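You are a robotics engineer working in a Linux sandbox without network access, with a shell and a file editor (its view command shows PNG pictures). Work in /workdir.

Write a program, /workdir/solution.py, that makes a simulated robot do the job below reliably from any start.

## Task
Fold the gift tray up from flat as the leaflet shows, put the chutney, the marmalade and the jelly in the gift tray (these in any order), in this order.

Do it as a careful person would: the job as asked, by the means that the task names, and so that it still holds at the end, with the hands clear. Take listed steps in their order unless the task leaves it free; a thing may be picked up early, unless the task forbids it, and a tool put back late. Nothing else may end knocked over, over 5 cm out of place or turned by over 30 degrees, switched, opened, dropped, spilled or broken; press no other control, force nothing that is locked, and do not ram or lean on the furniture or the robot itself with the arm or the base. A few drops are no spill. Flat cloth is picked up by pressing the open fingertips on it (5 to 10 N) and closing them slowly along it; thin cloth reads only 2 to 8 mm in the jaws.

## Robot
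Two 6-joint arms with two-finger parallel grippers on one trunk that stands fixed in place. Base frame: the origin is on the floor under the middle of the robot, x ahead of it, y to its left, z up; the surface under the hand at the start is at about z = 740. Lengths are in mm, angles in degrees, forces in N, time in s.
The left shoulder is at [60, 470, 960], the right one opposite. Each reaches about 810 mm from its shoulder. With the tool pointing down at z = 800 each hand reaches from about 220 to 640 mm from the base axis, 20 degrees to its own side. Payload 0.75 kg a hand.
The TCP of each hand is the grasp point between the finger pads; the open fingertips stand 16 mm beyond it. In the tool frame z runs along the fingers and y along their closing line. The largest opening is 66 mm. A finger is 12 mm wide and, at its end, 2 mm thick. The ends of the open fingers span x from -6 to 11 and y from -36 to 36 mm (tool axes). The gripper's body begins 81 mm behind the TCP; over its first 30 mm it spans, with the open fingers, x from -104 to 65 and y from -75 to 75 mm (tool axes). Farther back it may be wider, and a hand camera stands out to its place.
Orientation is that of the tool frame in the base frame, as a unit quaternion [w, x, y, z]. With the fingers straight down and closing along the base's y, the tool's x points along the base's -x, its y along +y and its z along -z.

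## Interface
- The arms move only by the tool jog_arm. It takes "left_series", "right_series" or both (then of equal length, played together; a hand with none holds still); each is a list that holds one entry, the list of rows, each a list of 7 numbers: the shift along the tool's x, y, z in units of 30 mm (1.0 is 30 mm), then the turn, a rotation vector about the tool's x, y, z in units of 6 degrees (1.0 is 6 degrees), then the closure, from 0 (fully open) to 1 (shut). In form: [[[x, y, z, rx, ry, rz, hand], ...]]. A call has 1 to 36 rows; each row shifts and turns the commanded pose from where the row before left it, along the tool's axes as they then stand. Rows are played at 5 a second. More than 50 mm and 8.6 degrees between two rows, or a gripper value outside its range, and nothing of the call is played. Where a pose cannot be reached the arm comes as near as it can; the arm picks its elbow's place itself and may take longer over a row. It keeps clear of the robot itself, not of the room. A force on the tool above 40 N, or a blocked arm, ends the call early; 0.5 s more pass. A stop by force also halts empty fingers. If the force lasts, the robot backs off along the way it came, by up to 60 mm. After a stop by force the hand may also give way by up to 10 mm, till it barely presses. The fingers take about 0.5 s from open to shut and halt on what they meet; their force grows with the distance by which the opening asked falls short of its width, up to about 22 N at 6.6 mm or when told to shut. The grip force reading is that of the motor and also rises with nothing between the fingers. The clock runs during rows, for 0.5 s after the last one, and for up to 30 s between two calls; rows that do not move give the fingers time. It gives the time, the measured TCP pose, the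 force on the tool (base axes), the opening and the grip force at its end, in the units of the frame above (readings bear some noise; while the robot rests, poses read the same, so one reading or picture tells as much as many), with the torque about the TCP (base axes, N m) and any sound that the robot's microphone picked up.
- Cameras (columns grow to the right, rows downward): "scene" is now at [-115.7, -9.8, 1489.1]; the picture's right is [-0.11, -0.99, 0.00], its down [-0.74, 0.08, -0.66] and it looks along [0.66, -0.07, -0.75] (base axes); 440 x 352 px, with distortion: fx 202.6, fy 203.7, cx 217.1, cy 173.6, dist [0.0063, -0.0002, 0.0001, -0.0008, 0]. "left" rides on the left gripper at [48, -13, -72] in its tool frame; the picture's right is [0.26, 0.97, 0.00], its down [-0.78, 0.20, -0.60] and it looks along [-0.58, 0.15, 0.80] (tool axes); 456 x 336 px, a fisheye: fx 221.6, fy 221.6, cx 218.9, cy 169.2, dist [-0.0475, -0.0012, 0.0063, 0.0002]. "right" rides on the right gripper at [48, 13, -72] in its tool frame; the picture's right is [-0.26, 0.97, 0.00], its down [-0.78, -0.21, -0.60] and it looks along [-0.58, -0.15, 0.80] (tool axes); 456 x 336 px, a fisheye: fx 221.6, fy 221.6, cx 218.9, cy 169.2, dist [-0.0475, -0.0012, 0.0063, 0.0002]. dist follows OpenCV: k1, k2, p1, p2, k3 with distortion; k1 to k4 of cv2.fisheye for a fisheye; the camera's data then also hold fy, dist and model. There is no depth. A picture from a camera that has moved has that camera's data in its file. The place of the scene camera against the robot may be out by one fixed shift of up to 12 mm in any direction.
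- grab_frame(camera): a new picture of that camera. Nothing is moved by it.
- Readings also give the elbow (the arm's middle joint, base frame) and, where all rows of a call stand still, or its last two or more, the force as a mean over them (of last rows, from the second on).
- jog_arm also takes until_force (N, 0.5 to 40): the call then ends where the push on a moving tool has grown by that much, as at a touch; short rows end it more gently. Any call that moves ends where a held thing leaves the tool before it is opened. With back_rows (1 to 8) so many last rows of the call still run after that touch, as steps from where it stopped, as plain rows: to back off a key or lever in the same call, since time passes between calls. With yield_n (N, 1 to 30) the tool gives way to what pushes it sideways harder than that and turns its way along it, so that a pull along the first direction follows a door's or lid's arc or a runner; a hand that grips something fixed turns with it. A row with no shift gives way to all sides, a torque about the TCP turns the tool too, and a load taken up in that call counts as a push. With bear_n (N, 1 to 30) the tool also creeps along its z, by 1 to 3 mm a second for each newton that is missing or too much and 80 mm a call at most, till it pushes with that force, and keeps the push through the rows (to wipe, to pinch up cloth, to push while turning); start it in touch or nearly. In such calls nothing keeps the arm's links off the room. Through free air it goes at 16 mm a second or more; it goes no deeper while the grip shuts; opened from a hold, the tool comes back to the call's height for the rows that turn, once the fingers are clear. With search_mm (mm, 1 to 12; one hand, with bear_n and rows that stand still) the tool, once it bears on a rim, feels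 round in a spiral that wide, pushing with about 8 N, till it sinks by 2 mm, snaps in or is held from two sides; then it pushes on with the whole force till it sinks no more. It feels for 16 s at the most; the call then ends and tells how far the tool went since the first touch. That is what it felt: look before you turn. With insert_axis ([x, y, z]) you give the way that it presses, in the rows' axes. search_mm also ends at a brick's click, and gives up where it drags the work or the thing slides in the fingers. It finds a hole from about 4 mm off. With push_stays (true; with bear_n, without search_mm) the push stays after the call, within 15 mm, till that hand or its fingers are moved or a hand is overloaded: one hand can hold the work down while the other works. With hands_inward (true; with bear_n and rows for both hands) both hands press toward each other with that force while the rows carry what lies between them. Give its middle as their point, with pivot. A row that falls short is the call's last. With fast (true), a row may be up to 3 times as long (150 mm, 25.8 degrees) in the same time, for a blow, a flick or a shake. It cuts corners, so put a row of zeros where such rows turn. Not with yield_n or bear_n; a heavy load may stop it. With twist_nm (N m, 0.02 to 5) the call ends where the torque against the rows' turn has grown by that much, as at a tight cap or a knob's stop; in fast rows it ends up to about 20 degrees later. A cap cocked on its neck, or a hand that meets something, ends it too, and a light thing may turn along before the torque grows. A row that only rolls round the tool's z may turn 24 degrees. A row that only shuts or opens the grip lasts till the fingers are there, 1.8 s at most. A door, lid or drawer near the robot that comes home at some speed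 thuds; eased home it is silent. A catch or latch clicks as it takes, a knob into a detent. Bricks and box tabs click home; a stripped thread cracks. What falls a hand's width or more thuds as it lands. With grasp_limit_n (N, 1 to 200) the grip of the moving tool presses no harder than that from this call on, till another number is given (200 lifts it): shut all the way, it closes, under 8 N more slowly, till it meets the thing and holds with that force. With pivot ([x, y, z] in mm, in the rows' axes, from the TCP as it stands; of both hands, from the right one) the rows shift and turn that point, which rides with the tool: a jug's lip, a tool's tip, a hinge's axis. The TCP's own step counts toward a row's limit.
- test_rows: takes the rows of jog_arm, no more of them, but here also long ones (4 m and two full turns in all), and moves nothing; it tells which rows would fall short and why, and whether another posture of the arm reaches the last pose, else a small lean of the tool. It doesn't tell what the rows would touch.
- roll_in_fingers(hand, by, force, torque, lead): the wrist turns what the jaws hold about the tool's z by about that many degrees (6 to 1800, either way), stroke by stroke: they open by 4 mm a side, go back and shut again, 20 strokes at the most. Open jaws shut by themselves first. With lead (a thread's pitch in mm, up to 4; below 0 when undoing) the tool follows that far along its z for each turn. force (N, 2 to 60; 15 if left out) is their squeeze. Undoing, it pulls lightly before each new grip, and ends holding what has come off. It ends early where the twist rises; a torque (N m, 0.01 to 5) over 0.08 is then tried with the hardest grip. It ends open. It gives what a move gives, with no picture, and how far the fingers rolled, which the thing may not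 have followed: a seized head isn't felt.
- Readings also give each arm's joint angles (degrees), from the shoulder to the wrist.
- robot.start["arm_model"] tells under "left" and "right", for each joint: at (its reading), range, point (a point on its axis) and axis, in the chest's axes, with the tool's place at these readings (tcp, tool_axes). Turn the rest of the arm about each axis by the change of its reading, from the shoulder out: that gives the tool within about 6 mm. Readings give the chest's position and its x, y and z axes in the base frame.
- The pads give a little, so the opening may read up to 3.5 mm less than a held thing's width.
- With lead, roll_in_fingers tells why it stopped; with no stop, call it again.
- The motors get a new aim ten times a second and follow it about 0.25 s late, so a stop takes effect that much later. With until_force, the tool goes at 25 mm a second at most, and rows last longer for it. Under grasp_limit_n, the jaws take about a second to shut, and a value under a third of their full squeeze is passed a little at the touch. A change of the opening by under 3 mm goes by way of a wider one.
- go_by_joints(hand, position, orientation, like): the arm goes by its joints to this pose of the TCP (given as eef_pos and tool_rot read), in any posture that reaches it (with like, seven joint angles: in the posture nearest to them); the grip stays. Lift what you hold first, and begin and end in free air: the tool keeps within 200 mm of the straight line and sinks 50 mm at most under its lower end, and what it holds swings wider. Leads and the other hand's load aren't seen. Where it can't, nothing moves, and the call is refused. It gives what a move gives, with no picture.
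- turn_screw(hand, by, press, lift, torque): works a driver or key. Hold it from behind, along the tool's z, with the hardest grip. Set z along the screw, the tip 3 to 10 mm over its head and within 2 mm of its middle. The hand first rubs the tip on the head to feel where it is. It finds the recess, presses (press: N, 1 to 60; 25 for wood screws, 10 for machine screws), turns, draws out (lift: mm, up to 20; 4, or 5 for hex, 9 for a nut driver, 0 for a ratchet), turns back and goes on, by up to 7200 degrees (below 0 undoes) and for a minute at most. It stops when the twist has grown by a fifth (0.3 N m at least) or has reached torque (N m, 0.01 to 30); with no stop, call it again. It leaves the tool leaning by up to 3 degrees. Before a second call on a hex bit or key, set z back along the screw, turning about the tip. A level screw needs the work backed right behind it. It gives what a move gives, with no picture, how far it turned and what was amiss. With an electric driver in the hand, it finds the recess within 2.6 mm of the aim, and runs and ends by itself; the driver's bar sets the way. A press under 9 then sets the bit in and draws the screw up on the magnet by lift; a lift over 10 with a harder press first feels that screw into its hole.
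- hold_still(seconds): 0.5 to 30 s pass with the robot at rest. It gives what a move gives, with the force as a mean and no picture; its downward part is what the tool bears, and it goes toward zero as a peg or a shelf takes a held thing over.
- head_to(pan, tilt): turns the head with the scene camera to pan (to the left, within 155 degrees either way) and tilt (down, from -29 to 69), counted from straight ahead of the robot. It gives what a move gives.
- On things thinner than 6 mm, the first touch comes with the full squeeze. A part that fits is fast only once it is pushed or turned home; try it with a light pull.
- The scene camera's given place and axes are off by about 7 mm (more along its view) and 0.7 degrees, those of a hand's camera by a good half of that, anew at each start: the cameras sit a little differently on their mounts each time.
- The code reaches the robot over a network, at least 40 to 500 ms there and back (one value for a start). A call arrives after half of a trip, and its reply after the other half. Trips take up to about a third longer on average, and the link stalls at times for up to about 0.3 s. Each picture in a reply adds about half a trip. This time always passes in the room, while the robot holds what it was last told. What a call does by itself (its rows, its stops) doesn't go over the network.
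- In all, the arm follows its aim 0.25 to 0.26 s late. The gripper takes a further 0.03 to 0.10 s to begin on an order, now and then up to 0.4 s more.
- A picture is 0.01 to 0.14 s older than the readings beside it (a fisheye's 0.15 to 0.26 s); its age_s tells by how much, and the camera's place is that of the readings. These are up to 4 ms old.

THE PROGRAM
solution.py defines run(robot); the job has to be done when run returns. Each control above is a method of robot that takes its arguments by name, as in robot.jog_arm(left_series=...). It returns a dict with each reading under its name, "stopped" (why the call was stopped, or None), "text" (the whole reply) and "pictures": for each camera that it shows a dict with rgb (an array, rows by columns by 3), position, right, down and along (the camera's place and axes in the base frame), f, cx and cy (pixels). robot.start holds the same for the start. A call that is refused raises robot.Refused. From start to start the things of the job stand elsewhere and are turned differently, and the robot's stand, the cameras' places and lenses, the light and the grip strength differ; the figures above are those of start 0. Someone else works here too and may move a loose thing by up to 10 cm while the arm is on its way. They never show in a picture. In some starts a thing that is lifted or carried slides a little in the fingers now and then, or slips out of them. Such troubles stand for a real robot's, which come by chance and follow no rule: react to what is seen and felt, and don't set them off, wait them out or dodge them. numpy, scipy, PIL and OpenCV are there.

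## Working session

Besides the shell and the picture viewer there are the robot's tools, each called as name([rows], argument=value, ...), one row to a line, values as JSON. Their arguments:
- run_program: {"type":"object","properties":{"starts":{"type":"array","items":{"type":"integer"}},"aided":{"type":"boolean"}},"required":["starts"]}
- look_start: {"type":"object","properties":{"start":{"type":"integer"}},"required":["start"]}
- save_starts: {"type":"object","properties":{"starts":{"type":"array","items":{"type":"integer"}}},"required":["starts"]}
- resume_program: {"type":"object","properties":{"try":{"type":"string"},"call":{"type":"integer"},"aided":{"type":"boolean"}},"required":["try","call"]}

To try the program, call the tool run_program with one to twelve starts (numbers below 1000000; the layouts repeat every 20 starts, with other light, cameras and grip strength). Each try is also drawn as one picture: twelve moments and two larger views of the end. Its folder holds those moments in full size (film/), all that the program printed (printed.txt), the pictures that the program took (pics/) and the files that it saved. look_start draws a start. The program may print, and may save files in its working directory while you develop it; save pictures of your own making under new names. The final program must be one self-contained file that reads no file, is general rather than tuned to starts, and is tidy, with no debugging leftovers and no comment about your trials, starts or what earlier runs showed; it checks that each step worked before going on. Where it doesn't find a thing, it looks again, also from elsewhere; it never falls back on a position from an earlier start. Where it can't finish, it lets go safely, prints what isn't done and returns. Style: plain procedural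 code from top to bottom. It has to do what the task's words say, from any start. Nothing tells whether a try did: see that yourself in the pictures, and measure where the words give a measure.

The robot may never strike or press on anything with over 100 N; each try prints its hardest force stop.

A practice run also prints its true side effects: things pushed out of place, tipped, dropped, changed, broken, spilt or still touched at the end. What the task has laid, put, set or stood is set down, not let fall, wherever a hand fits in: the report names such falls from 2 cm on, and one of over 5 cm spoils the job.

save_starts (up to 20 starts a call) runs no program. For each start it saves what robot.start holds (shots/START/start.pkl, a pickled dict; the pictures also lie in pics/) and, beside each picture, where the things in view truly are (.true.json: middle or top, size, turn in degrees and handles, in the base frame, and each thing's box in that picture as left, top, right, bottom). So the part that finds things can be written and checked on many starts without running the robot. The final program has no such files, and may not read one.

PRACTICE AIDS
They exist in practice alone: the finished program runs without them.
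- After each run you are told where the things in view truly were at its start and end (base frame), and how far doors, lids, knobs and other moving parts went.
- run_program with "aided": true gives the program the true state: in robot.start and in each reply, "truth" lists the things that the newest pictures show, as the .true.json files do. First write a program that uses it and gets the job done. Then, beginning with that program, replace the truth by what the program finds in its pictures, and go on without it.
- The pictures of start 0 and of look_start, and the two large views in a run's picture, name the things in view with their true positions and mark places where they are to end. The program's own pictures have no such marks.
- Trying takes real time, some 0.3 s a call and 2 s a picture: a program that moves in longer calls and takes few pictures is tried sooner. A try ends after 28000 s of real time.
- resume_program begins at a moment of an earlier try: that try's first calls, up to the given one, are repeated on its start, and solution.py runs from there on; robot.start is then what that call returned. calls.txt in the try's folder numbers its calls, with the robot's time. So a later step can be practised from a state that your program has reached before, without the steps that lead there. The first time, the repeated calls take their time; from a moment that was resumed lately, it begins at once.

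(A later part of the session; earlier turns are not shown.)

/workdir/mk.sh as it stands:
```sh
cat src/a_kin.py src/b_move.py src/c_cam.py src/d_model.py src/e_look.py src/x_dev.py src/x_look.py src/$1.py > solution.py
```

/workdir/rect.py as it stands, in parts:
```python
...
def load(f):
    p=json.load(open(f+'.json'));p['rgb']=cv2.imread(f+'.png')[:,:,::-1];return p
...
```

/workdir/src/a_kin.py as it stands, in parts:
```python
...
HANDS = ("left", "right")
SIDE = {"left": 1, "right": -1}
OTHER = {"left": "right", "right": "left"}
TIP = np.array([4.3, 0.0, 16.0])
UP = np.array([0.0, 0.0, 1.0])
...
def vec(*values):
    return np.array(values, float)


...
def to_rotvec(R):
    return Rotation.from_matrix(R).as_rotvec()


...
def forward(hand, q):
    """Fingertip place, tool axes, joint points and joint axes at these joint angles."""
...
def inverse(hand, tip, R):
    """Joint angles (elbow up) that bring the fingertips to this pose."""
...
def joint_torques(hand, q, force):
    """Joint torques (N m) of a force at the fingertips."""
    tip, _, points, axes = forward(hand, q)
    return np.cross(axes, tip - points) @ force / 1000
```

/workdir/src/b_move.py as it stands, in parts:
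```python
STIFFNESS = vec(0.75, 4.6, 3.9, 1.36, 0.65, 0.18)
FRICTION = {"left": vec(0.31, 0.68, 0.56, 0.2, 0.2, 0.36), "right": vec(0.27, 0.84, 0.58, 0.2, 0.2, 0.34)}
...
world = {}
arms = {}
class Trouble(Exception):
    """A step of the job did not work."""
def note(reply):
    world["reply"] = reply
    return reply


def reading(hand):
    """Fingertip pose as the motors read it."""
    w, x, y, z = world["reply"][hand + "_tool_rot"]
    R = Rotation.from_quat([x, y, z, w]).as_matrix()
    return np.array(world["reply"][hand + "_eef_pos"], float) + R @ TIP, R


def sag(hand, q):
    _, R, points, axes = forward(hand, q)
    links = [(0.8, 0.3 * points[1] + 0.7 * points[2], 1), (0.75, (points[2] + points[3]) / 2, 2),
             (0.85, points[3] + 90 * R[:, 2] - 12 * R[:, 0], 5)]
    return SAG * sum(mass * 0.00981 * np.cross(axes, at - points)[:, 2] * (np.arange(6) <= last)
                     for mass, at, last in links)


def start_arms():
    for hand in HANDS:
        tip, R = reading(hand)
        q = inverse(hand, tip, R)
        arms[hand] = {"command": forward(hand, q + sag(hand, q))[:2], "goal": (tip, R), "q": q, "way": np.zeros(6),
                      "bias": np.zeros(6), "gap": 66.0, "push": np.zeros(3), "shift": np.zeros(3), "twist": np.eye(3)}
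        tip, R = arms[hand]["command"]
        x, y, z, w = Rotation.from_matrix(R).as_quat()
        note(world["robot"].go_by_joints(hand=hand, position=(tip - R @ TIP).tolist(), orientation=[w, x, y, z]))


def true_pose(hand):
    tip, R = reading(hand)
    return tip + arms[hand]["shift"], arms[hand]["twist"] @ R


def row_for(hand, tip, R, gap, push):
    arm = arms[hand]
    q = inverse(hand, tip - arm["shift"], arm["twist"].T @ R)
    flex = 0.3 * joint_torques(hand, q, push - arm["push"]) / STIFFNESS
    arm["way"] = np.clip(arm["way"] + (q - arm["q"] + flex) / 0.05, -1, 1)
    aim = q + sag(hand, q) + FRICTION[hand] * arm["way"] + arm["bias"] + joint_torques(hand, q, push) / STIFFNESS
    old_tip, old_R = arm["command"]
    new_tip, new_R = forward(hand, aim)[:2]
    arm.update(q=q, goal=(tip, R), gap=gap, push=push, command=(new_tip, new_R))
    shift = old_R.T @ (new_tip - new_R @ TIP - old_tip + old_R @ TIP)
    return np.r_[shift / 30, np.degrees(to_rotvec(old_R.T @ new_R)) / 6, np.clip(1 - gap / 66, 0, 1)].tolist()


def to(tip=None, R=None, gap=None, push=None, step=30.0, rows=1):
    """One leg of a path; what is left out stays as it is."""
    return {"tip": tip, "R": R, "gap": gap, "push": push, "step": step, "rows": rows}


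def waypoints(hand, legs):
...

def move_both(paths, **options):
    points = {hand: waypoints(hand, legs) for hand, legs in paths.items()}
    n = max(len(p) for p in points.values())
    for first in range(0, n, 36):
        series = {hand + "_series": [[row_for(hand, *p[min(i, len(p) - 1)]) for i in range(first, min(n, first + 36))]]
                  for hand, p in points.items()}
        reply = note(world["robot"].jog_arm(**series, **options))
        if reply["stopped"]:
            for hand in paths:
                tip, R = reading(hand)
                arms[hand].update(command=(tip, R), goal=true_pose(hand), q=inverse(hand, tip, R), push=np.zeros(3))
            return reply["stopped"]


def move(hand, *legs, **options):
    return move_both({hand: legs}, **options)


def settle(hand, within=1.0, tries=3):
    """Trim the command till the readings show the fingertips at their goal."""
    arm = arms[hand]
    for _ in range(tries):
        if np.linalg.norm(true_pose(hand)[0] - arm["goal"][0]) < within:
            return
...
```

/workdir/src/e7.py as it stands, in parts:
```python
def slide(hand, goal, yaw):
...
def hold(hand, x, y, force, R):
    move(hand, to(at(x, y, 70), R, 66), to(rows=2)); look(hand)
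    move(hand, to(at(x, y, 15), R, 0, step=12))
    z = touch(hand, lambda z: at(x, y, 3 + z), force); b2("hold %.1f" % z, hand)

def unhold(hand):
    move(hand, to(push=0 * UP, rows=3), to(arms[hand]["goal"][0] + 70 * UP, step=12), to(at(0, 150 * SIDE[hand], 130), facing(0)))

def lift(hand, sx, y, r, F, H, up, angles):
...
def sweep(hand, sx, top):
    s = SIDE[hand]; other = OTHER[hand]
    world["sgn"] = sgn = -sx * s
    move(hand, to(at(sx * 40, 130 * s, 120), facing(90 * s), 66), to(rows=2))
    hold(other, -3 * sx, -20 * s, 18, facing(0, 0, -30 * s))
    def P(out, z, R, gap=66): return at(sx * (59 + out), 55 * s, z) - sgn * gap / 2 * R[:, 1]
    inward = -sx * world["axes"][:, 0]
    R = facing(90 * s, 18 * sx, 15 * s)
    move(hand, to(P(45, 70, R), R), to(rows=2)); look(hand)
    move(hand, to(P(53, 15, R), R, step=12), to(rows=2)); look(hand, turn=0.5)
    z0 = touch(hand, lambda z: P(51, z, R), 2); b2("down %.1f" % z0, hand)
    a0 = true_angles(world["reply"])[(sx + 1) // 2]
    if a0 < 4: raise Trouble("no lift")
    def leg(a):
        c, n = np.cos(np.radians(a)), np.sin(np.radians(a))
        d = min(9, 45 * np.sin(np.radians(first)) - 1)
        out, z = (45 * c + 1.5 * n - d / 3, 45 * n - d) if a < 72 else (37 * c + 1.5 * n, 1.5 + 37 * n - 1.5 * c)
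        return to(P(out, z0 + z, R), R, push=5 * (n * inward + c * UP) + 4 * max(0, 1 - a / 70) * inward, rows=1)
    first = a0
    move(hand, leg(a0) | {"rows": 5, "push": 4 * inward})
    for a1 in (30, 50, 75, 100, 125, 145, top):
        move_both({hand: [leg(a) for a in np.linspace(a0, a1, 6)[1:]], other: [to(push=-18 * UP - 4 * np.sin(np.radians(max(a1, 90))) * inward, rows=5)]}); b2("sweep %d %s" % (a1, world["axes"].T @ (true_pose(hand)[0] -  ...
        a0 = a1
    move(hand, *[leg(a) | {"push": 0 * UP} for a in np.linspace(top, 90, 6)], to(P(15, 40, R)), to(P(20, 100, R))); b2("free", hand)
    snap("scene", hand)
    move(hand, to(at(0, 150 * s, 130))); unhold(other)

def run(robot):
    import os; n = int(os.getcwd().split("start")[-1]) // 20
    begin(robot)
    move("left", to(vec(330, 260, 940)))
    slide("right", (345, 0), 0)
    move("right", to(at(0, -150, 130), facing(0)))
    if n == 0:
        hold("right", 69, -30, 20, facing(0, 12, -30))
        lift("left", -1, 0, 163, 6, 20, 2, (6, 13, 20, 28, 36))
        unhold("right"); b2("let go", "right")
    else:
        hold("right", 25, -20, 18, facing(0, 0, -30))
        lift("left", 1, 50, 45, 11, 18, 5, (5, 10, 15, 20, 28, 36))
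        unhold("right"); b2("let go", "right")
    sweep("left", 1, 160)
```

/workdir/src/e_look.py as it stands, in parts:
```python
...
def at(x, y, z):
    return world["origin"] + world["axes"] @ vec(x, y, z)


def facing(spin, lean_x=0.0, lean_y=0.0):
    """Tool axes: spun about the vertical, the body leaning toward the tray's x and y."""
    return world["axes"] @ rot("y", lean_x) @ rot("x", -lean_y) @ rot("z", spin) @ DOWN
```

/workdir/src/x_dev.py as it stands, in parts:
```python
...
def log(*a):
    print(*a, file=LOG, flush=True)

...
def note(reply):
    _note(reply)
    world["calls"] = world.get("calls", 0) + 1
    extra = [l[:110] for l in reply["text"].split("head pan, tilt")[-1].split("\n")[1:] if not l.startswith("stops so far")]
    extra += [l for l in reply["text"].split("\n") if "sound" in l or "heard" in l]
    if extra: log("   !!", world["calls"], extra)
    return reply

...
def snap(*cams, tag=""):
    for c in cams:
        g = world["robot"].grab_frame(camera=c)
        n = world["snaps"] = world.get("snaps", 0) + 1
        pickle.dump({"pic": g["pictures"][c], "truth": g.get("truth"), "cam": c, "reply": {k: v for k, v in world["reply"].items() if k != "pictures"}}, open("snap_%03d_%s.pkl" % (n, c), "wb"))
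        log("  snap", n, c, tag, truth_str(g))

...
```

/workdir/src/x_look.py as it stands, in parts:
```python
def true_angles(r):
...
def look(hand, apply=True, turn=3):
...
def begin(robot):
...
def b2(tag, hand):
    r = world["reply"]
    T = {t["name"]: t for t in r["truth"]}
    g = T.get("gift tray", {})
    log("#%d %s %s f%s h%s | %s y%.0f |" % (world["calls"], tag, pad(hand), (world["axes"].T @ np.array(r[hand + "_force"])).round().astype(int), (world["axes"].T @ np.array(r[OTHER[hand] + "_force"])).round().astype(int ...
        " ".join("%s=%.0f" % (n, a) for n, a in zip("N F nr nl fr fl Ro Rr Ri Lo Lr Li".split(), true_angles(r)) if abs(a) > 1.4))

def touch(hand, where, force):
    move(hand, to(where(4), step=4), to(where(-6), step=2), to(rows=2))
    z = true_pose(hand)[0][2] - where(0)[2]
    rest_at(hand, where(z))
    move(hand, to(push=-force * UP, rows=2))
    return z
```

```bash
cd /workdir && for d in $(ls -d runs/* | tail -2); do echo $d; grep -v "snap\|look" $d/log.txt | cut -c1-200; done
```

```text
runs/016_start27
#6 touch [-30.    5.4   4.7] f[6 6 9] h[ 2 -3 -1] | [375 -79 741] y4 | 
#7 slid [-54.2  88.7   8.5] f[ 6 10 -5] h[ 2 -3  0] | [345 -10 741] y5 | 
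#13 hold 3.0 [ 27.3 -17.5   5.8] f[ 9  7 18] h[ 2 -3 -1] | [346  -8 741] y5 | 
#17 down 0.2 [108.3  49.3   0.2] f[ 3 -5 10] h[ 7  6 18] | [345  -9 741] y5 | 
#18 ease [72.7 41.5 -0.2] f[11  4  3] h[ 0  3 10] | [328 -36 742] y18 | 
#19 rise 5 [-44.4 -11.6  -1.6] [59.  35.8  0.8] f[ 9 -3 -3] h[-3  0  6] | [326 -52 742] y26 | 
#20 rise 10 [-46.5 -12.8  -4.4] [56.4 34.5  2. ] f[11 -5 -5] h[-3  1  7] | [325 -54 742] y27 | 
#21 rise 15 [-72.4 -26.9  -3.1] [29.4 19.   6.6] f[  6 -11  -4] h[-2  1  7] | [325 -55 742] y28 | 
#22 rise 20 [-73.  -25.7  -4.6] [27.7 20.1  8.6] f[  6 -11  -3] h[-2  1  7] | [325 -55 742] y28 | 
#23 rise 28 [-72.  -23.3  -7.5] [26.  22.5 11.4] f[  6 -11  -4] h[-1  1  8] | [325 -55 742] y28 | 
#24 rise 36 [-70.1 -20.9  -8.5] [24.6 25.  15.7] f[  7 -12  -4] h[-1  2  7] | [325 -55 742] y28 | 
runs/016_start7
#6 touch [-29.6   3.7   5.1] f[ 8  8 10] h[ 2 -3  0] | [376 -78 741] y4 | 
#7 slid [-53.4  86.2   8.8] f[ 2  4 -4] h[ 3 -2  0] | [342  -4 741] y5 | 
#13 hold -1.0 [ 71.6 -28.2   1.5] f[ 8  6 21] h[ 1 -2 -1] | [342  -4 742] y5 | 
#17 down -3.5 [-107.4   -2.4   -3.5] f[  3 -11   6] h[ 6  3 20] | [342  -4 742] y5 | 
#18 ease [-104.5   -1.6   -2.3] f[-11   1  -2] h[ 6  1 16] | [342  -4 742] y5 | 
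#19 rise 6 [-0.9 -1.6 -0.9] [-104.1   -1.5   13.2] f[-7 -9 -6] h[ 6  2 18] | [342  -4 747] y5 | F=6
#20 rise 13 [-1.1 -1.5  0.7] [-101.    -1.6   34.3] f[-12   0  -5] h[ 6  2 18] | [343  -4 754] y5 | N=3 F=12
#21 rise 20 [-1.5 -1.6  0.2] [-95.7  -1.7  52.9] f[-11   0  -4] h[ 7  1 18] | [345  -4 761] y5 | N=4 F=18
#22 rise 28 [-0.5 -1.8  2.7] [-85.5  -1.8  76.2] f[-11   1  -1] h[ 6  2 18] | [349  -4 769] y5 | N=4 F=28 Ro=2
#23 rise 36 [ 0.2 -1.9  3.5] [-72.7  -2.3  96.3] f[-11   2   2] h[ 7  2 18] | [354  -3 777] y5 | N=4 F=36 Ro=2 Lo=2
#25 off [-113.9    0.5   24.2] f[ 4 -9 -4] h[-2 -1 18] | [341  -5 750] y5 | F=8 Ro=2 Lo=2
#27 let go [   1.6 -150.   132.1] f[ 6  6 -2] h[ 3 -6 -2] | [343  -4 741] y5 | F=8
#32 hold 2.6 [ -2.  -21.6   5.6] f[ 7  9 13] h[-4  5  0] | [341  -6 741] y5 | F=10
#36 down 4.8 [110.1  54.5   5.2] f[-5  6  5] h[ 5  7 14] | [340  -7 741] y5 | F=10
#38 sweep 30 [-3.6  0.5  3.1] [92.7 55.2 23.2] f[16 -7 -7] h[-7  0 16] | [338  -8 741] y6 | F=35
#39 sweep 50 [-2.2  1.1  0.2] [84.4 56.  32.2] f[15 -7 -7] h[-8 -1 15] | [339  -7 741] y6 | F=50
#40 sweep 75 [-5.1  1.1  0.3] [64.8 55.6 41.8] f[14 -6 -4] h[-9  0 15] | [339  -7 741] y6 | F=80
#41 sweep 100 [-8.3  0.6 -2.1] [45.7 55.1 40.7] f[14 -7 -4] h[-10  -5  17] | [339  -7 741] y6 | F=109
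#42 sweep 125 [-6.1  0.6 -0.3] [32.8 54.9 37.1] f[13 -8 -3] h[-9 -4 19] | [339  -7 741] y6 | F=129
#43 sweep 145 [-0.8  0.   4. ] [28.7 54.8 32.7] f[ 6  0 10] h[-4 -2 21] | [339  -7 741] y6 | F=138 fr=-7 fl=-7
#44 sweep 160 [ 2.2 -0.2  8.2] [26.7 54.5 28.8] f[ 2  3 17] h[-1  0 19] | [339  -7 741] y6 | F=144 fr=-21 fl=-21
#45 free [ 79.1  54.  101.1] f[ 0  0 -5] h[-1 -1 19] | [339  -7 741] y6 | F=78 fr=-7 fl=-7
```

```bash
cd /workdir && head -5 runs/016_start7/calls.txt | cut -c1-150 && python3 - <<'E'
s=open('src/b_move.py').read()
a=s.index("def row_for"); b=s.index("def to(")
s=s[:a]+'''def aim_for(hand, tip, R, gap, push):
    """Joint aims and opening that bring the soft arm to a pose, against its friction and sag, pushing with a force."""
    arm = arms[hand]
    q = inverse(hand, tip - arm["shift"], arm["twist"].T @ R)
    flex = 0.3 * joint_torques(hand, q, push - arm["push"]) / STIFFNESS
    arm["way"] = np.clip(arm["way"] + (q - arm["q"] + flex) / 0.05, -1, 1)
    arm.update(q=q, goal=(tip, R), gap=gap, push=push)
    return np.r_[q + sag(hand, q) + FRICTION[hand] * arm["way"] + arm["bias"] + joint_torques(hand, q, push) / STIFFNESS, gap]


def row_between(hand, pose, aim):
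    (old_tip, old_R), (tip, R) = pose, forward(hand, aim)[:2]
    shift = old_R.T @ (tip - R @ TIP - old_tip + old_R @ TIP)
    return np.r_[shift / 30, np.degrees(to_rotvec(old_R.T @ R)) / 6, np.clip(1 - aim[6] / 66, 0, 1)]


'''+s[b:]
a=s.index("def move_both"); b=s.index("def move(")
s=s[:a]+'''def move_both(paths, **options):
    """Play a path for each hand named; gives the reason if the robot stopped early."""
    points = {hand: waypoints(hand, legs) for hand, legs in paths.items()}
    rows = {hand: [] for hand in paths}
    for i in range(max(len(p) for p in points.values())):
        aims = {hand: aim_for(hand, *p[min(i, len(p) - 1)]) for hand, p in points.items()}
        steps = [row_between(hand, arms[hand]["command"], aim) for hand, aim in aims.items()]
        parts = 1 + int(max(max(np.linalg.norm(step[:3]) / 1.5, np.linalg.norm(step[3:6]) / 1.25) for step in steps))
        for hand, aim in aims.items():
            before = np.r_[inverse(hand, *arms[hand]["command"]), aim[6]]
            for between in np.linspace(before, aim, parts + 1)[1:]:
                rows[hand].append(row_between(hand, arms[hand]["command"], between).tolist())
                arms[hand]["command"] = forward(hand, between)[:2]
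    for first in range(0, max(len(r) for r in rows.values()), 36):
        reply = note(world["robot"].jog_arm(**{hand + "_series": [r[first:first + 36]] for hand, r in rows.items()}, **options))
        if reply["stopped"]:
            for hand in paths:
                tip, R = reading(hand)
                arms[hand].update(command=(tip, R), goal=true_pose(hand), q=inverse(hand, tip, R), push=np.zeros(3))
            return reply["stopped"]


'''+s[b:]
open('src/b_move.py','w').write(s)

s=open('src/x_look.py').read()
s+='''
class Counter:
    def __init__(self, robot): self.r = robot; self.start = robot.start; self.Refused = robot.Refused; self.n = 0
    def __getattr__(self, name):
        def call(**k):
            self.n += 1
            return getattr(self.r, name)(**k)
        return call

def stages(robot, steps, resume=None):
    robot = Counter(robot)
    first = 0
    if resume:
        first = resume[1]
        w, a, robot.n = pickle.load(open("/workdir/runs/%s/stage%d.pkl" % resume, "rb"))
        world.update(w); arms.update(a); world["robot"] = robot
    else:
        begin(robot)
    for i in range(first, len(steps) + 1):
        pickle.dump(({k: v for k, v in world.items() if k != "robot"}, arms, robot.n), open("stage%d.pkl" % i, "wb"))
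        log("== stage", i, "call", robot.n)
        if i < len(steps): steps[i]()
'''
open('src/x_look.py','w').write(s)

s=open('src/e7.py').read()
s=s[:s.index("def run(")]
s=s.replace('''    move(hand, to(at(sx * 40, 130 * s, 120), facing(90 * s), 66), to(rows=2))
    hold(other, -3 * sx, -20 * s, 18, facing(0, 0, -30 * s))
''','').replace('''    snap("scene", hand)
    move(hand, to(at(0, 150 * s, 130))); unhold(other)
''','').replace("push=5 * (n * inward + c * UP) +","push=(3.7 + max(0, a - 127) * 0.35) * (n * inward + c * UP) +").replace("(30, 50, 75, 100, 125, 145, top)","(50, 100, 125, 145, top)")
s+='''
def ear(hand, sx, top=163):
    sy = SIDE[hand]; world["sgn"] = 0
    A = true_angles(world["reply"]); w = np.radians(A[(sx + 1) // 2])
    R = facing(0)
    def P(a, z=24, off=11):
        a = np.radians(a)
        out, n = vec(-sx * np.sin(a), sy * np.cos(a), 0), vec(sx * np.cos(a), sy * np.sin(a), 0)
        return at(*(vec(sx * (59 + 41 * np.cos(w)), sy * 117.3, z) + 29 * out + off * n))
    move(hand, to(P(0, 80, 22), R, 0), to(P(0, 24, 22), step=12))
    a0 = 0
    for a1 in (45, 90, 130, top):
        move(hand, *[to(P(a), step=8) for a in np.linspace(a0, a1, 5)[1:]]); b2("ear %d" % a1, hand); a0 = a1
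    move(hand, *[to(P(a), step=8) for a in np.linspace(top, 90, 6)[1:]], to(P(80, 80), step=12)); b2("free", hand)

def ears(hand):
    sy = SIDE[hand]
    hold(OTHER[hand], 0, -20 * sy, 15, facing(0, 0, -30 * sy))
    move(hand, to(at(0, sy * 140, 100), facing(0), 66), to(rows=2)); look(hand)
    ear(hand, 1); ear(hand, -1)
    move(hand, to(at(0, sy * 140, 100), facing(0), 66), to(rows=2)); look(hand)

def lift_end(hand):
    sy = SIDE[hand]; world["sgn"] = sy; r = 96
    R = facing(0, 0, 7 * sy)
    P = lambda out, z: at(0, sy * (120.8 + out), z) - sy * 33 * R[:, 1]
    inward = -sy * world["axes"][:, 1]
    move(hand, to(P(r, 70), R), to(rows=2)); look(hand)
    move(hand, to(P(r + 6, 15), R, step=12), to(rows=2)); look(hand, turn=0.5)
    z0 = touch(hand, lambda z: P(r + 4, z), 5); b2("down %.1f" % z0, hand)
    move(hand, to(P(r, z0), push=-5 * UP + 5 * inward, rows=4), to(push=-2.5 * UP + 5.5 * inward, rows=6)); b2("ease", hand)
    for a in (6, 13, 25, 38):
        c, n = np.cos(np.radians(a)), np.sin(np.radians(a))
        move(hand, to(P(r * c - 0.5, z0 + r * n), push=5 * (c * inward - n * UP) + min(1, a / 13) * (n * inward + c * UP), rows=3, step=5)); b2("rise %d" % a, hand)
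    move(hand, *[to(P(r * np.cos(b), z0 + r * np.sin(b)), push=3 * inward, step=6) for b in np.radians([30, 22, 15])], to(P(r + 10, 25), push=0 * UP, rows=4), to(P(r + 10, 60))); b2("off", hand)

def roll(hand):
    sy = SIDE[hand]; world["sgn"] = -sy
    R = facing(0); inward = -sy * world["axes"][:, 1]
    def leg(out, z, gap=66, push=0 * UP, **k): return to(at(0, sy * (120.8 + out + gap / 2), z), R, gap, push, **k)
    move(hand, leg(110, 60), leg(108, 14, step=12), to(rows=2)); look(hand, turn=0.5)
    def chain(a, phi, s):
        a1, a2, a3 = np.radians([a, a + phi / 2, a + phi])
        d = lambda t: vec(np.cos(t), np.sin(t))
        return vec(0, 1.5) + 45 * d(a1) + 6.8 * d(a2) + s * d(a3) + 1.5 * d(a3 - np.pi / 2)
    def up(a):
        p = chain(a, 10 * min(1, a / 25), 44) + [2 + 11 * 0.42, -11]
        return leg(*p, push=inward * min(3, 1.2 / np.sin(np.radians(a))), step=8)
    a0 = 10
    for a1 in (40, 70, 90):
        move(hand, *[up(a) for a in np.linspace(a0, a1, 6)]); b2("up %d" % a1, hand); a0 = a1
    def over(phi):
        p = chain(90, phi, 32) + [2 * (phi < 90), 0]
        gap = 66 if phi < 100 else min(66, np.interp(phi, [100, 135, 150], [30, 4, 1.5]) - p[0])
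        t = np.radians(phi)
        return leg(*p, gap, push=2.5 * np.sin(t) * (-UP) + max(0, np.cos(t)) * 1.3 * inward, step=6)
    a0 = 23
    for a1 in (60, 90, 115, 135, 150, 165, 178):
        move(hand, *[over(a) for a in np.linspace(a0, a1, 5)[1:]]); b2("over %d w%.0f" % (a1, world["reply"][hand + "_width"]), hand); a0 = a1
        if a1 in (90, 135): snap(hand)
    move(hand, to(gap=0, push=0 * UP, rows=4)); b2("shut w%.1f" % world["reply"][hand + "_width"], hand)
    move(hand, to(gap=30, rows=4)); b2("open", hand)
    move(hand, to(at(0, sy * 118, 110), gap=66, step=12), to(rows=2)); b2("clear", hand); snap(hand, "scene")

def prepare():
    move("left", to(vec(330, 260, 940)))
    slide("right", (345, 0), 0)
    move("right", to(at(0, -150, 130), facing(0)))

def break_crease(sx):
    y = 0 if sx > 0 else 70
    hold("right", 69 * sx, y - 30, 18, facing(0, 12 * sx, -30))
    lift("left", -sx, y, 163, 5, 18, 1.3, (6, 13, 25, 38))
    unhold("right"); b2("let go", "right")

def walls():
    hold("right", 0, -20, 18, facing(0, 0, -30))
    sweep("left", 1, 160); sweep("left", -1, 160)
    move("left", to(at(0, 150, 130))); unhold("right")

def away(hand):
    move(hand, to(at(0, 170 * SIDE[hand], 140))); unhold(OTHER[hand])

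def run(robot):
    stages(robot, [prepare, lambda: break_crease(1), lambda: break_crease(-1), walls,
                   lambda: ears("left"), lambda: lift_end("left"), lambda: roll("left"), lambda: away("left")])
'''
open('src/e8.py','w').write(s)
E
sh mk.sh e8
```

```text
1 1.0 s go_by_joints
2 1.8 s go_by_joints
3 3.8 s jog_arm
4 8.2 s jog_arm
5 8.3 s grab_frame
```

run_program(starts=[7], aided=true)

```text
start 7: the program ran to its end; ended at 246 s after 138 calls; force stops 0; side effects: none; picture: runs/017_start7/film.png
truly, at the start (base frame, mm): gift tray middle [373.0, -82.0, 741.0], turned -87.0 degrees; chutney middle [445.0, 258.0, 771.0], turned -23.0 degrees; gift tray inside top [377.0, -82.0, 743.0], turned -87.0 degrees; marmalade middle [546.0, -201.0, 771.0], turned 76.0 degrees; jelly middle [421.0, -435.0, 771.0], turned 110.0 degrees; gift tray right inner wall middle [384.0, -276.0, 741.0], turned to -0.0 degrees (shut 90.0, open 0.0); gift tray right wall top middle [383.0, -251.0, 741.0], turned to -0.0 degrees (shut 90.0, open 0.0); gift tray right back ear middle [461.0, -220.0, 741.0], turned to -0.0 degrees (shut 90.0, open 0.0); gift tray right outer wall middle [381.0, -225.0, 741.0], turned to 0.0 degrees (shut 90.0, open 0.0); gift tray left wall top middle [362.0, 87.0, 741.0], turned to -0.0 degrees (shut 90.0, open 0.0); gift tray left inner wall middle [361.0, 113.0, 741.0], turned to -0.0 degrees (shut 90.0, open 0.0); gift tray left outer wall middle [364.0, 61.0, 741.0], turned to 0.0 degrees (shut 90.0, open 0.0); gift tray left front ear middle [284.0, 56.0, 741.0], turned to -0.0 degrees (shut 90.0, open 0.0); gift tray right front ear middle [301.0, -229.0, 741.0], turned to 0.0 degrees (shut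 90.0, open 0.0); gift tray left back ear middle [444.0, 66.0, 741.0], turned to 0.0 degrees (shut 90.0, open 0.0); gift tray front wall middle [291.0, -87.0, 741.0], turned to -0.0 degrees (shut 90.0, open 0.0)
truly, at the end (base frame, mm): gift tray middle [328.0, -10.0, 741.0], turned -80.0 degrees; chutney middle [445.0, 258.0, 771.0], turned -23.0 degrees; gift tray inside top [332.0, -9.0, 743.0], turned -80.0 degrees; marmalade middle [546.0, -201.0, 771.0], turned 76.0 degrees; jelly middle [421.0, -435.0, 771.0], turned 110.0 degrees; gift tray right outer wall middle [352.0, -151.0, 742.0], turned to 0.9 degrees (shut 90.0, open 0.0); gift tray right back ear middle [422.0, -138.0, 760.0], turned to -12.1 degrees (shut 90.0, open 0.0); gift tray right wall top middle [357.0, -177.0, 742.0], turned to -0.0 degrees (shut 90.0, open 0.0); gift tray right inner wall middle [361.0, -202.0, 743.0], turned to -0.0 degrees (shut 90.0, open 0.0); gift tray right front ear middle [274.0, -165.0, 745.0], turned to 0.1 degrees (shut 90.0, open 0.0); gift tray left back ear middle [372.0, 142.0, 760.0], turned to -10.4 degrees (shut 90.0, open 0.0); gift tray left wall top middle [298.0, 157.0, 742.0], turned to -0.0 degrees (shut 90.0, open 0.0); gift tray left inner wall middle [294.0, 182.0, 742.0], turned to -0.0 degrees (shut 90.0, open 0.0); gift tray left outer wall middle [303.0, 131.0, 742.0], turned to 0.1 degrees (shut 90.0, open 0.0); gift tray back wall middle [393.0, 1.0, 763.0], turned to 71.6 degrees (shut 90.0, open 0.0); gift tray left front ear middle [224.0, 117.0, 745.0], turned to 0.3 degrees (shut 90.0, open 0.0)
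truly, parts that move: gift tray right inner wall turns from 90 (shut) to 0 (open) degrees: -0 at the start, -0 to -0 on the way, -0 at the end; gift tray right wall top turns from 90 (shut) to 0 (open) degrees: -0 at the start, -0 to -0 on the way, -0 at the end; gift tray right back ear turns from 90 (shut) to 0 (open) degrees: -0 at the start, -28 to 0.5 on the way, -12.1 at the end; gift tray right outer wall turns from 90 (shut) to 0 (open) degrees: 0 at the start, 0 to 2 on the way, 0.9 at the end; gift tray left wall top turns from 90 (shut) to 0 (open) degrees: -0 at the start, -0 to -0 on the way, -0 at the end; gift tray left inner wall turns from 90 (shut) to 0 (open) degrees: -0 at the start, -0 to -0 on the way, -0 at the end; gift tray left outer wall turns from 90 (shut) to 0 (open) degrees: 0 at the start, 0 to 3 on the way, 0.1 at the end; gift tray left front ear turns from 90 (shut) to 0 (open) degrees: -0 at the start, -0 to 0.5 on the way, 0.3 at the end
```

```bash
cd /workdir && for d in $(ls -d runs/* | tail -1); do echo $d; grep -v "snap\|look" $d/log.txt | sed 's/ h\[[-0-9 ]*\]//' | cut -c1-200; done
```

```text
runs/017_start7
== stage 0 call 2
#6 touch [-29.9   3.4   5.1] f[ 8  9 10] | [375 -78 741] y4 | 
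#7 slid [-52.6  87.6  10.5] f[ 6 11 -4] | [343  -5 741] y5 | 
== stage 1 call 11
#13 hold 0.3 [ 71.8 -27.9   1.8] f[11  8 16] | [342  -5 742] y5 | 
#17 down -2.9 [-107.3   -3.    -3.4] f[  3 -12   5] | [342  -5 742] y5 | 
#18 ease [-105.5   -2.    -2.8] f[-8  1 -3] | [341  -6 742] y5 | 
#19 rise 6 [-1.5 -2.3 -1. ] [-104.7   -2.3   13.5] f[-6 -9 -5] | [341  -6 747] y5 | F=6
#20 rise 13 [-2.1 -2.1 -0.4] [-101.9   -2.2   33.7] f[-9 -2 -4] | [342  -6 754] y4 | N=3 F=12
#21 rise 25 [-2.1 -2.1  1. ] [-90.9  -2.2  67.4] f[-9 -2 -4] | [346  -6 766] y4 | N=4 F=24
#22 rise 38 [-1.1 -2.4  2.7] [-70.5  -2.6 100.5] f[-9  1  1] | [353  -5 778] y4 | N=4 F=38
#24 off [-114.    -0.2   24.9] f[ 4 -8 -3] | [342  -6 753] y4 | F=12 Ro=2 Lo=2
#26 let go [  -1.3 -148.4  131.9] f[ 6  5 -1] | [341  -7 741] y5 | F=12
== stage 2 call 31
#30 hold 2.6 [-69.7  36.7   5.2] f[ 6  9 13] | [339 -11 742] y5 | F=12
#34 down -0.7 [107.6  69.9  -0.8] f[ 3 -2  9] | [338 -12 742] y5 | F=12
#35 ease [100.9  70.4   2. ] f[10 -3 -1] | [338 -12 742] y5 | F=16
#36 rise 6 [-4.9  0.8 -0.5] [98.1 70.3 15.5] f[11 -4 -4] | [337 -12 745] y5 | N=3 F=21
#37 rise 13 [-6.4  0.8 -1.3] [93.4 70.4 34.3] f[12 -4 -4] | [337 -12 751] y5 | N=10 F=24
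#38 rise 25 [-8.5  0.8 -3. ] [80.2 70.  64.9] f[13 -7 -3] | [334 -13 762] y5 | N=21 F=27 Lo=2
#39 rise 38 [-10.6   0.6  -3.5] [58.8 69.6 95.7] f[12 -7 -1] | [327 -13 775] y5 | N=34 F=27 Ro=2 Lo=3
#41 off [114.1  69.8  26.7] f[-8  9  2] | [337 -12 750] y5 | N=9 F=16 Ro=2 Lo=2
#43 let go [   0.8 -149.7  135.3] f[ 0  1 -4] | [338  -9 741] y5 | N=9 F=16
== stage 3 call 51
#47 hold 1.7 [  1.5 -19.3   4.5] f[ 8  9 16] | [338  -8 741] y5 | N=10 F=16
#51 down 3.5 [112.5  50.    3.8] f[ 5 -4  4] | [338  -9 741] y5 | N=10 F=16
#53 sweep 50 [-4.5  0.8 -2.7] [81.6 55.5 26. ] f[15 -8 -8] | [334  -9 741] y7 | N=10 F=49
#54 sweep 100 [-1.5  3.3 -4.1] [52.5 58.2 37.4] f[14 -8 -7] | [332  -9 741] y10 | N=10 F=86
#55 sweep 125 [4.6 3.  1. ] [43.7 58.  37.4] f[13 -6 -2] | [332  -8 741] y10 | N=10 F=101
#56 sweep 145 [-6.   1.5 -0.5] [23.4 55.9 26.7] f[10  0 12] | [331  -9 741] y10 | N=10 F=138 fr=-6 fl=-6
#57 sweep 160 [-4.1  1.1  3.7] [20.5 55.5 22.6] f[ 8  2 21] | [331  -9 741] y10 | N=10 F=147 fr=-28 fl=-28
#58 free [ 79.6  52.6 100.1] f[ 0  0 -4] | [331  -9 741] y10 | N=10 F=78 fr=-12 fl=-12
#62 down 27.3 [-93.9  60.7  47.9] f[ 0 -1 -3] | [331  -9 741] y10 | N=10 F=78 fr=-12 fl=-12
#64 sweep 50 [37.1  3.4 34.5] [-50.3  56.8  91.1] f[-1 -1 -4] | [330  -9 741] y10 | N=10 F=78 fr=-12 fl=-12
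#65 sweep 100 [35.8  7.4 27.7] [-18.7  61.3  94.4] f[-4  6  1] | [330  -9 741] y10 | N=10 F=78 fr=-12 fl=-12
#66 sweep 125 [31.4  5.8 26.9] [-8.1 59.8 88.3] f[-4  7  2] | [329  -9 741] y10 | N=10 F=78 fr=-12 fl=-12
#67 sweep 145 [41.3 16.5 19.2] [11.3 70.  71.9] f[-3  6  1] | [329  -9 741] y10 | N=10 F=78 fr=-12 fl=-12
#68 sweep 160 [39.3 19.6 13.9] [14.  73.3 58.6] f[ 0 -2  3] | [329  -9 741] y10 | N=10 F=78 fr=-12 fl=-12
#69 free [-60.5  58.4 134. ] f[ 0  1 -6] | [329  -9 741] y10 | N=10 F=78 fr=-12 fl=-12
== stage 4 call 84
#75 hold 2.9 [  1.4 -19.5   6.1] f[ 8  8 13] | [329  -8 741] y10 | N=10 F=78 fr=-12 fl=-12
#78 ear 45 [ 70.7 144.8  47.5] f[ 6 -7 -4] | [329  -9 741] y10 | N=10 F=78 fr=-12 fl=-12
#79 ear 90 [ 54.9 128.9  50.1] f[-4  6  1] | [329  -9 741] y10 | N=10 F=78 fr=-12 fl=-10
#80 ear 130 [ 55.  104.6  50.4] f[-3  7  2] | [329  -9 741] y10 | N=10 F=78 fr=-12 fl=-10
#81 ear 163 [64.4 91.6 50.3] f[-6  6  2] | [329  -9 741] y10 | N=10 F=72 fr=-12 fl=-10
#82 free [ 61.  132.1 105.4] f[-1  0 -5] | [329  -9 741] y10 | N=10 F=72 fr=-12 fl=-10
#84 ear 45 [-72.1 146.4  54.6] f[-3  6  1] | [329  -9 741] y10 | N=10 F=72 fr=-12 fl=-10
#85 ear 90 [-54.5 129.   54.1] f[-4  6  2] | [329  -9 741] y10 | N=10 F=72 fr=-12 fl=-10
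#86 ear 130 [-54.7 107.7  55.2] f[-2  7  2] | [329  -9 741] y10 | N=10 F=72 fr=-12 fl=-10
#87 ear 163 [-64.5  93.1  55.6] f[-1  8  1] | [329  -9 741] y10 | N=10 F=72 fr=-12 fl=-10
#88 free [-55.  133.2 109.7] f[ 0  0 -5] | [329  -9 741] y10 | N=10 F=72 fr=-12 fl=-10
== stage 5 call 105
#93 down 19.8 [ 12.7 227.7  34.5] f[ 4 -5 -4] | [328  -9 741] y10 | N=10 F=72 fr=-12 fl=-10
#94 ease [ 13.8 204.2  43.7] f[-1  0 -3] | [328 -10 741] y10 | N=10 F=72 fr=-12 fl=-10
#95 rise 6 [ 15.4 203.4  57.9] f[ 1  2 -5] | [328 -10 741] y10 | N=10 F=72 fr=-12 fl=-10
#96 rise 13 [ 16.  201.5  69.5] f[ 1  1 -5] | [328 -10 741] y10 | N=10 F=72 fr=-12 fl=-10
#97 rise 25 [ 15.6 197.9  87.9] f[ 2  1 -4] | [328 -10 741] y10 | N=10 F=72 fr=-12 fl=-10
#98 rise 38 [ 16.7 189.4 105.6] f[ 0  1 -4] | [328 -10 741] y10 | N=10 F=72 fr=-12 fl=-10
#99 off [ 19.6 227.4  85.7] f[-1  0 -4] | [328 -10 741] y10 | N=10 F=72 fr=-12 fl=-10
== stage 6 call 117
#101 up 40 [ 18.5 192.1  85.2] f[ 1  1 -4] | [328 -10 741] y10 | N=10 F=72 fr=-12 fl=-10
#102 up 70 [ 19.3 152.2 108.7] f[-3  6  0] | [328 -10 741] y10 | N=10 F=72 fr=-12 fl=-10
#103 up 90 [ 18.1 119.4 113. ] f[-3  6  0] | [328 -10 741] y10 | N=10 F=72 fr=-12 fl=-10
#104 over 60 w66 [17.4 92.2 96. ] f[-3  7  1] | [328 -10 741] y10 | N=10 F=72 fr=-12 fl=-10
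#105 over 90 w66 [17.7 86.3 77.6] f[-3  7  2] | [328 -10 741] y10 | N=10 F=72 fr=-12 fl=-10
#106 over 115 w54 [15.6 85.3 63. ] f[-3  7  2] | [328 -10 741] y10 | N=10 F=72 fr=-12 fl=-10
#107 over 135 w34 [15.2 90.7 53.8] f[-4  6  2] | [328 -10 741] y10 | N=10 F=72 fr=-12 fl=-10
#108 over 150 w25 [14.4 98.6 47.2] f[-1  0  3] | [328 -10 741] y10 | N=10 F=72 fr=-12 fl=-10
#109 over 165 w18 [ 13.7 106.5  42.5] f[0 0 1] | [328 -10 741] y10 | N=10 F=72 fr=-12 fl=-10
#110 over 178 w11 [ 15.  110.1  41.2] f[ 3 -7 -3] | [328 -10 741] y10 | N=10 F=72 fr=-12 fl=-10
#111 shut w0.0 [ 14.9 117.4  41. ] f[ 1 -4 -4] | [328 -10 741] y10 | N=10 F=72 fr=-12 fl=-10
#112 open [ 14.3 103.6  41.6] f[ 1 -3 -3] | [328 -10 741] y10 | N=10 F=72 fr=-12 fl=-10
#113 clear [ 20.5  86.6 136.2] f[ 0  0 -4] | [328 -10 741] y10 | N=10 F=72 fr=-12 fl=-10
== stage 7 call 136
== stage 8 call 138
```

```bash
cd /workdir && d=runs/017_start7; grep -A6 "#58" $d/log.txt | cut -c1-160; python3 -c "
import pickle
for n in (12,13):
    s=pickle.load(open('$d/snap_%03d_left.pkl'%n,'rb')); t=s['reply']['text']; print([l for l in t.split('\n') if 'right' not in l and 'chest' not in l])
"; ls $d/film; sed -n 68,78p $d/calls.txt
```

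```text
#58 free [ 79.6  52.6 100.1] f[ 0  0 -4] h[ 0  0 20] | [331  -9 741] y10 | N=10 F=78 fr=-12 fl=-12
  look 12 left shift [-3.6 -8.3  1.2] twist [ 0.6 -1.8  0.2] 103 0.91 tips [-26.1  52.9  99.3] [-89.1  57.9  80. ]
  look 13 left shift [-2.7 -7.6  0.8] twist [ 0.8 -2.  -0.3] 100 0.93 tips [-31.8  48.2  68.9] [-95.   54.4  50.9]
#62 down 27.3 [-93.9  60.7  47.9] f[ 0 -1 -3] h[-1  0 20] | [331  -9 741] y10 | N=10 F=78 fr=-12 fl=-12
#64 sweep 50 [37.1  3.4 34.5] [-50.3  56.8  91.1] f[-1 -1 -4] h[ 7 -2 19] | [330  -9 741] y10 | N=10 F=78 fr=-12 fl=-12
#65 sweep 100 [35.8  7.4 27.7] [-18.7  61.3  94.4] f[-4  6  1] h[ 5 -2 19] | [330  -9 741] y10 | N=10 F=78 fr=-12 fl=-12
#66 sweep 125 [31.4  5.8 26.9] [-8.1 59.8 88.3] f[-4  7  2] h[ 3 -1 18] | [329  -9 741] y10 | N=10 F=78 fr=-12 fl=-12
['clock: 135.6', 'left_eef_pos: [263.8, 52.7, 841.8]', 'left_tool_rot: [0.012, 0.709, -0.674, 0.206]', 'left_force: [3.3, -7.2, -3.1]', 'left_ft_torque: [0.08, 0.04, 0.0]', 'left_width: 66.0', 'left_finger_force: 0.0', 'left_joint angles: [67.4, 20.4, 0.0, 110.3, -17.5, 27.8, 174.3]', 'left_elbow: [122.1, 321.9, 1219.9]', 'left hand out of reach, approached as far as the arm can: row 7 (row 7: joint 6 at its end (1 is at the shoulder); short by 8.0 mm and 2.0 degrees)', "left joints allow a turn about the tool's z of: [350.0, 0.0]", 'head pan, tilt: [-5.4, 42.1]']
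['clock: 137.2', 'left_eef_pos: [258.3, 46.7, 812.7]', 'left_tool_rot: [0.014, 0.711, -0.677, 0.191]', 'left_force: [-1.4, 5.6, 1.5]', 'left_ft_torque: [-0.09, 0.03, -0.03]', 'left_width: 66.0', 'left_finger_force: 0.1', 'left_joint angles: [68.1, 25.0, 0.0, 109.2, -17.2, 25.9, 175.1]', 'left_elbow: [127.8, 301.9, 1206.9]', 'left hand out of reach, approached as far as the arm can: row 4 (row 4: joint 6 at its end (1 is at the shoulder); short by 11.0 mm and 1.0 degrees)', "left joints allow a turn about the tool's z of: [350.0, 0.0]", 'head pan, tilt: [-5.4, 42.1]']
00_0s.png
01_21s.png
02_40s.png
03_56s.png
04_75s.png
05_94s.png
06_112s.png
07_136s.png
08_163s.png
09_194s.png
10_228s.png
11_246s.png
68 130.8 s jog_arm
69 133.6 s jog_arm
70 135.6 s jog_arm
71 135.7 s grab_frame
72 137.2 s jog_arm
73 137.3 s grab_frame
74 140.1 s jog_arm
75 141.1 s jog_arm
76 142.7 s jog_arm
77 144.4 s jog_arm
78 146.0 s jog_arm
```

View /workdir/runs/017_start7/film.png

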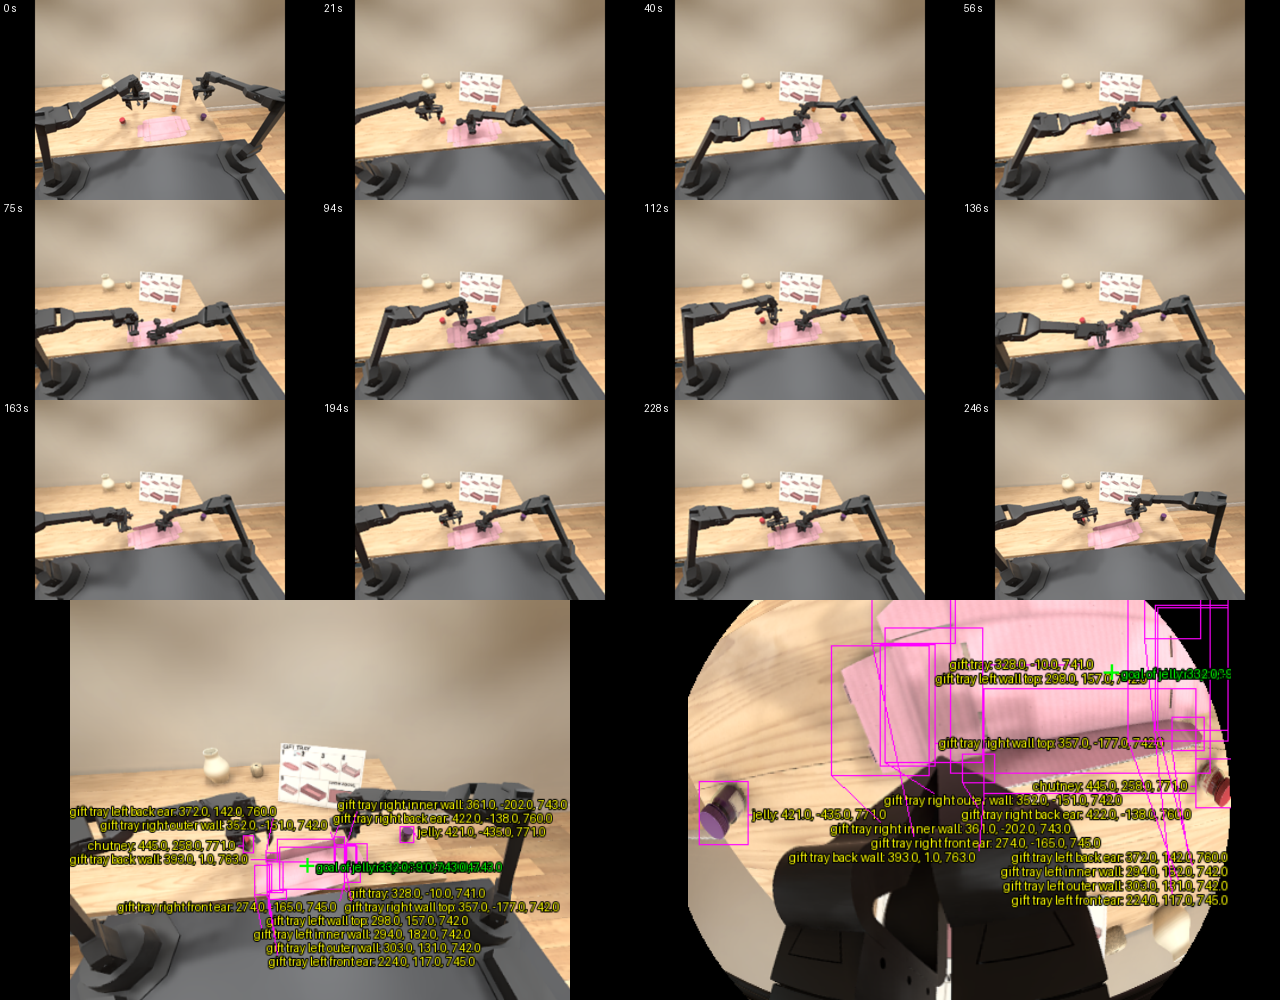

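```bash
cd /workdir && python3 - <<'E'
import pickle
s=pickle.load(open('shots/7/start.pkl','rb'))
for h in ('left','right'):
    m=s['arm_model'][h]
    js = m['joints'] if 'joints' in m else m
    print(h,[(j['at'],j['range']) for j in js] if isinstance(js,list) else js)
E
python3 - <<'E'
s=open('/workdir/src/b_move.py').read()
a=s.index("def start_arms"); b=s.index("def true_pose")
s=s[:a]+'''def take_stock(hand):
    """Make the hand's present pose its goal, and tell the robot so."""
    tip, R = reading(hand)
    q = inverse(hand, tip, R)
    tip, R = forward(hand, q + sag(hand, q))[:2]
    arms[hand].update(command=(tip, R), goal=true_pose(hand), q=q, way=np.zeros(6), push=np.zeros(3))
    x, y, z, w = Rotation.from_matrix(R).as_quat()
    note(world["robot"].go_by_joints(hand=hand, position=(tip - R @ TIP).tolist(), orientation=[w, x, y, z]))


def start_arms():
    for hand in HANDS:
        arms[hand] = {"bias": np.zeros(6), "gap": 66.0, "shift": np.zeros(3), "twist": np.eye(3)}
        take_stock(hand)


'''+s[b:]
s=s.replace('''        if reply["stopped"]:
            for hand in paths:''','''        if "out of reach" in reply["text"]:
            raise Trouble([line for line in reply["text"].split("\\n") if "out of reach" in line][0])
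        if reply["stopped"]:
            for hand in paths:''')
open('/workdir/src/b_move.py','w').write(s)
s=open('/workdir/src/x_dev.py').read()
a=s.index("    extra = [l[:110]"); b=s.index("    if extra:")
s=s[:a]+'''    known = ("clock", "left_", "right_", "chest", "head pan", "stops so far", "left joints allow", "right joints allow")
    extra = [l[:150] for l in reply["text"].split("\\n") if l and not l.startswith(known)]
'''+s[b:]
open('/workdir/src/x_dev.py','w').write(s)
s=open('/workdir/src/e8.py').read()
s=s.replace("R = facing(90 * s, 18 * sx, 15 * s)","R = facing((90 if sx > 0 else 65) * s, 18 * sx, 15 * s)").replace("4 * max(0, 1 - a / 70) * inward","3 * max(0, 1 - a / 50) * inward").replace('"push": 4 * inward','"push": 3 * inward')
s=s.replace('''lambda: away("left")])''','''lambda: away("left")], ("017_start7", 3))''')
open('/workdir/src/e8.py','w').write(s)
E
cd /workdir; sh mk.sh e8
```

```text
left {'at': [53.28, 24.14, 0.0, 60.32, 0.12, 96.9, 52.94], 'range': [[-175.0, 175.0], [-104.0, 70.0], [0.0, 0.0], [2.0, 178.0], [-175.0, 175.0], [-105.0, 126.0], [-175.0, 175.0]], 'point': [[60.0, 470.0, -48.0], [60.0, 470.0, 0.0], [60.0, 470.0, 0.0], [165.9, 328.1, 249.4], [284.9, 168.5, 268.7], [344.4, 88.8, 278.4], [342.7, 90.6, 173.6]], 'axis': [[0.0, 0.0, -1.0], [0.8015, 0.598, 0.0], [0.0, 0.0, 0.0], [0.8015, 0.598, 0.0], [-0.5952, 0.7978, -0.0965], [0.8016, 0.5978, -0.0022], [0.016, -0.0178, 0.9997]], 'slides': [False, False, False, False, False, False, False], 'tcp': [341.3, 92.3, 78.7], 'tool_axes': [[-0.9999, 0.0051, 0.0153], [0.0054, 0.9998, 0.0177], [-0.0152, 0.0178, -0.9997]]}
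right {'at': [14.72, 11.18, 0.0, 92.2, -0.1, 77.77, 14.68], 'range': [[-175.0, 175.0], [-104.0, 70.0], [0.0, 0.0], [2.0, 178.0], [-175.0, 175.0], [-105.0, 126.0], [-175.0, 175.0]], 'point': [[60.0, -470.0, -48.1], [60.0, -470.0, 0.0], [60.0, -470.0, 0.0], [172.7, -440.4, 282.8], [360.9, -390.9, 236.5], [455.0, -366.2, 213.4], [453.0, -366.9, 108.6]], 'axis': [[0.0, 0.0, 1.0], [-0.2541, 0.9672, 0.0], [0.0, 0.0, 0.0], [-0.2541, 0.9672, 0.0], [0.9409, 0.2472, -0.2314], [-0.2545, 0.9671, -0.0017], [-0.019, -0.0067, -0.9998]], 'slides': [False, False, False, False, False, False, False], 'tcp': [451.3, -367.5, 13.7], 'tool_axes': [[-0.9998, -0.0002, 0.0182], [-0.0003, 1.0, -0.0067], [-0.0182, -0.0067, -0.9998]]}
```

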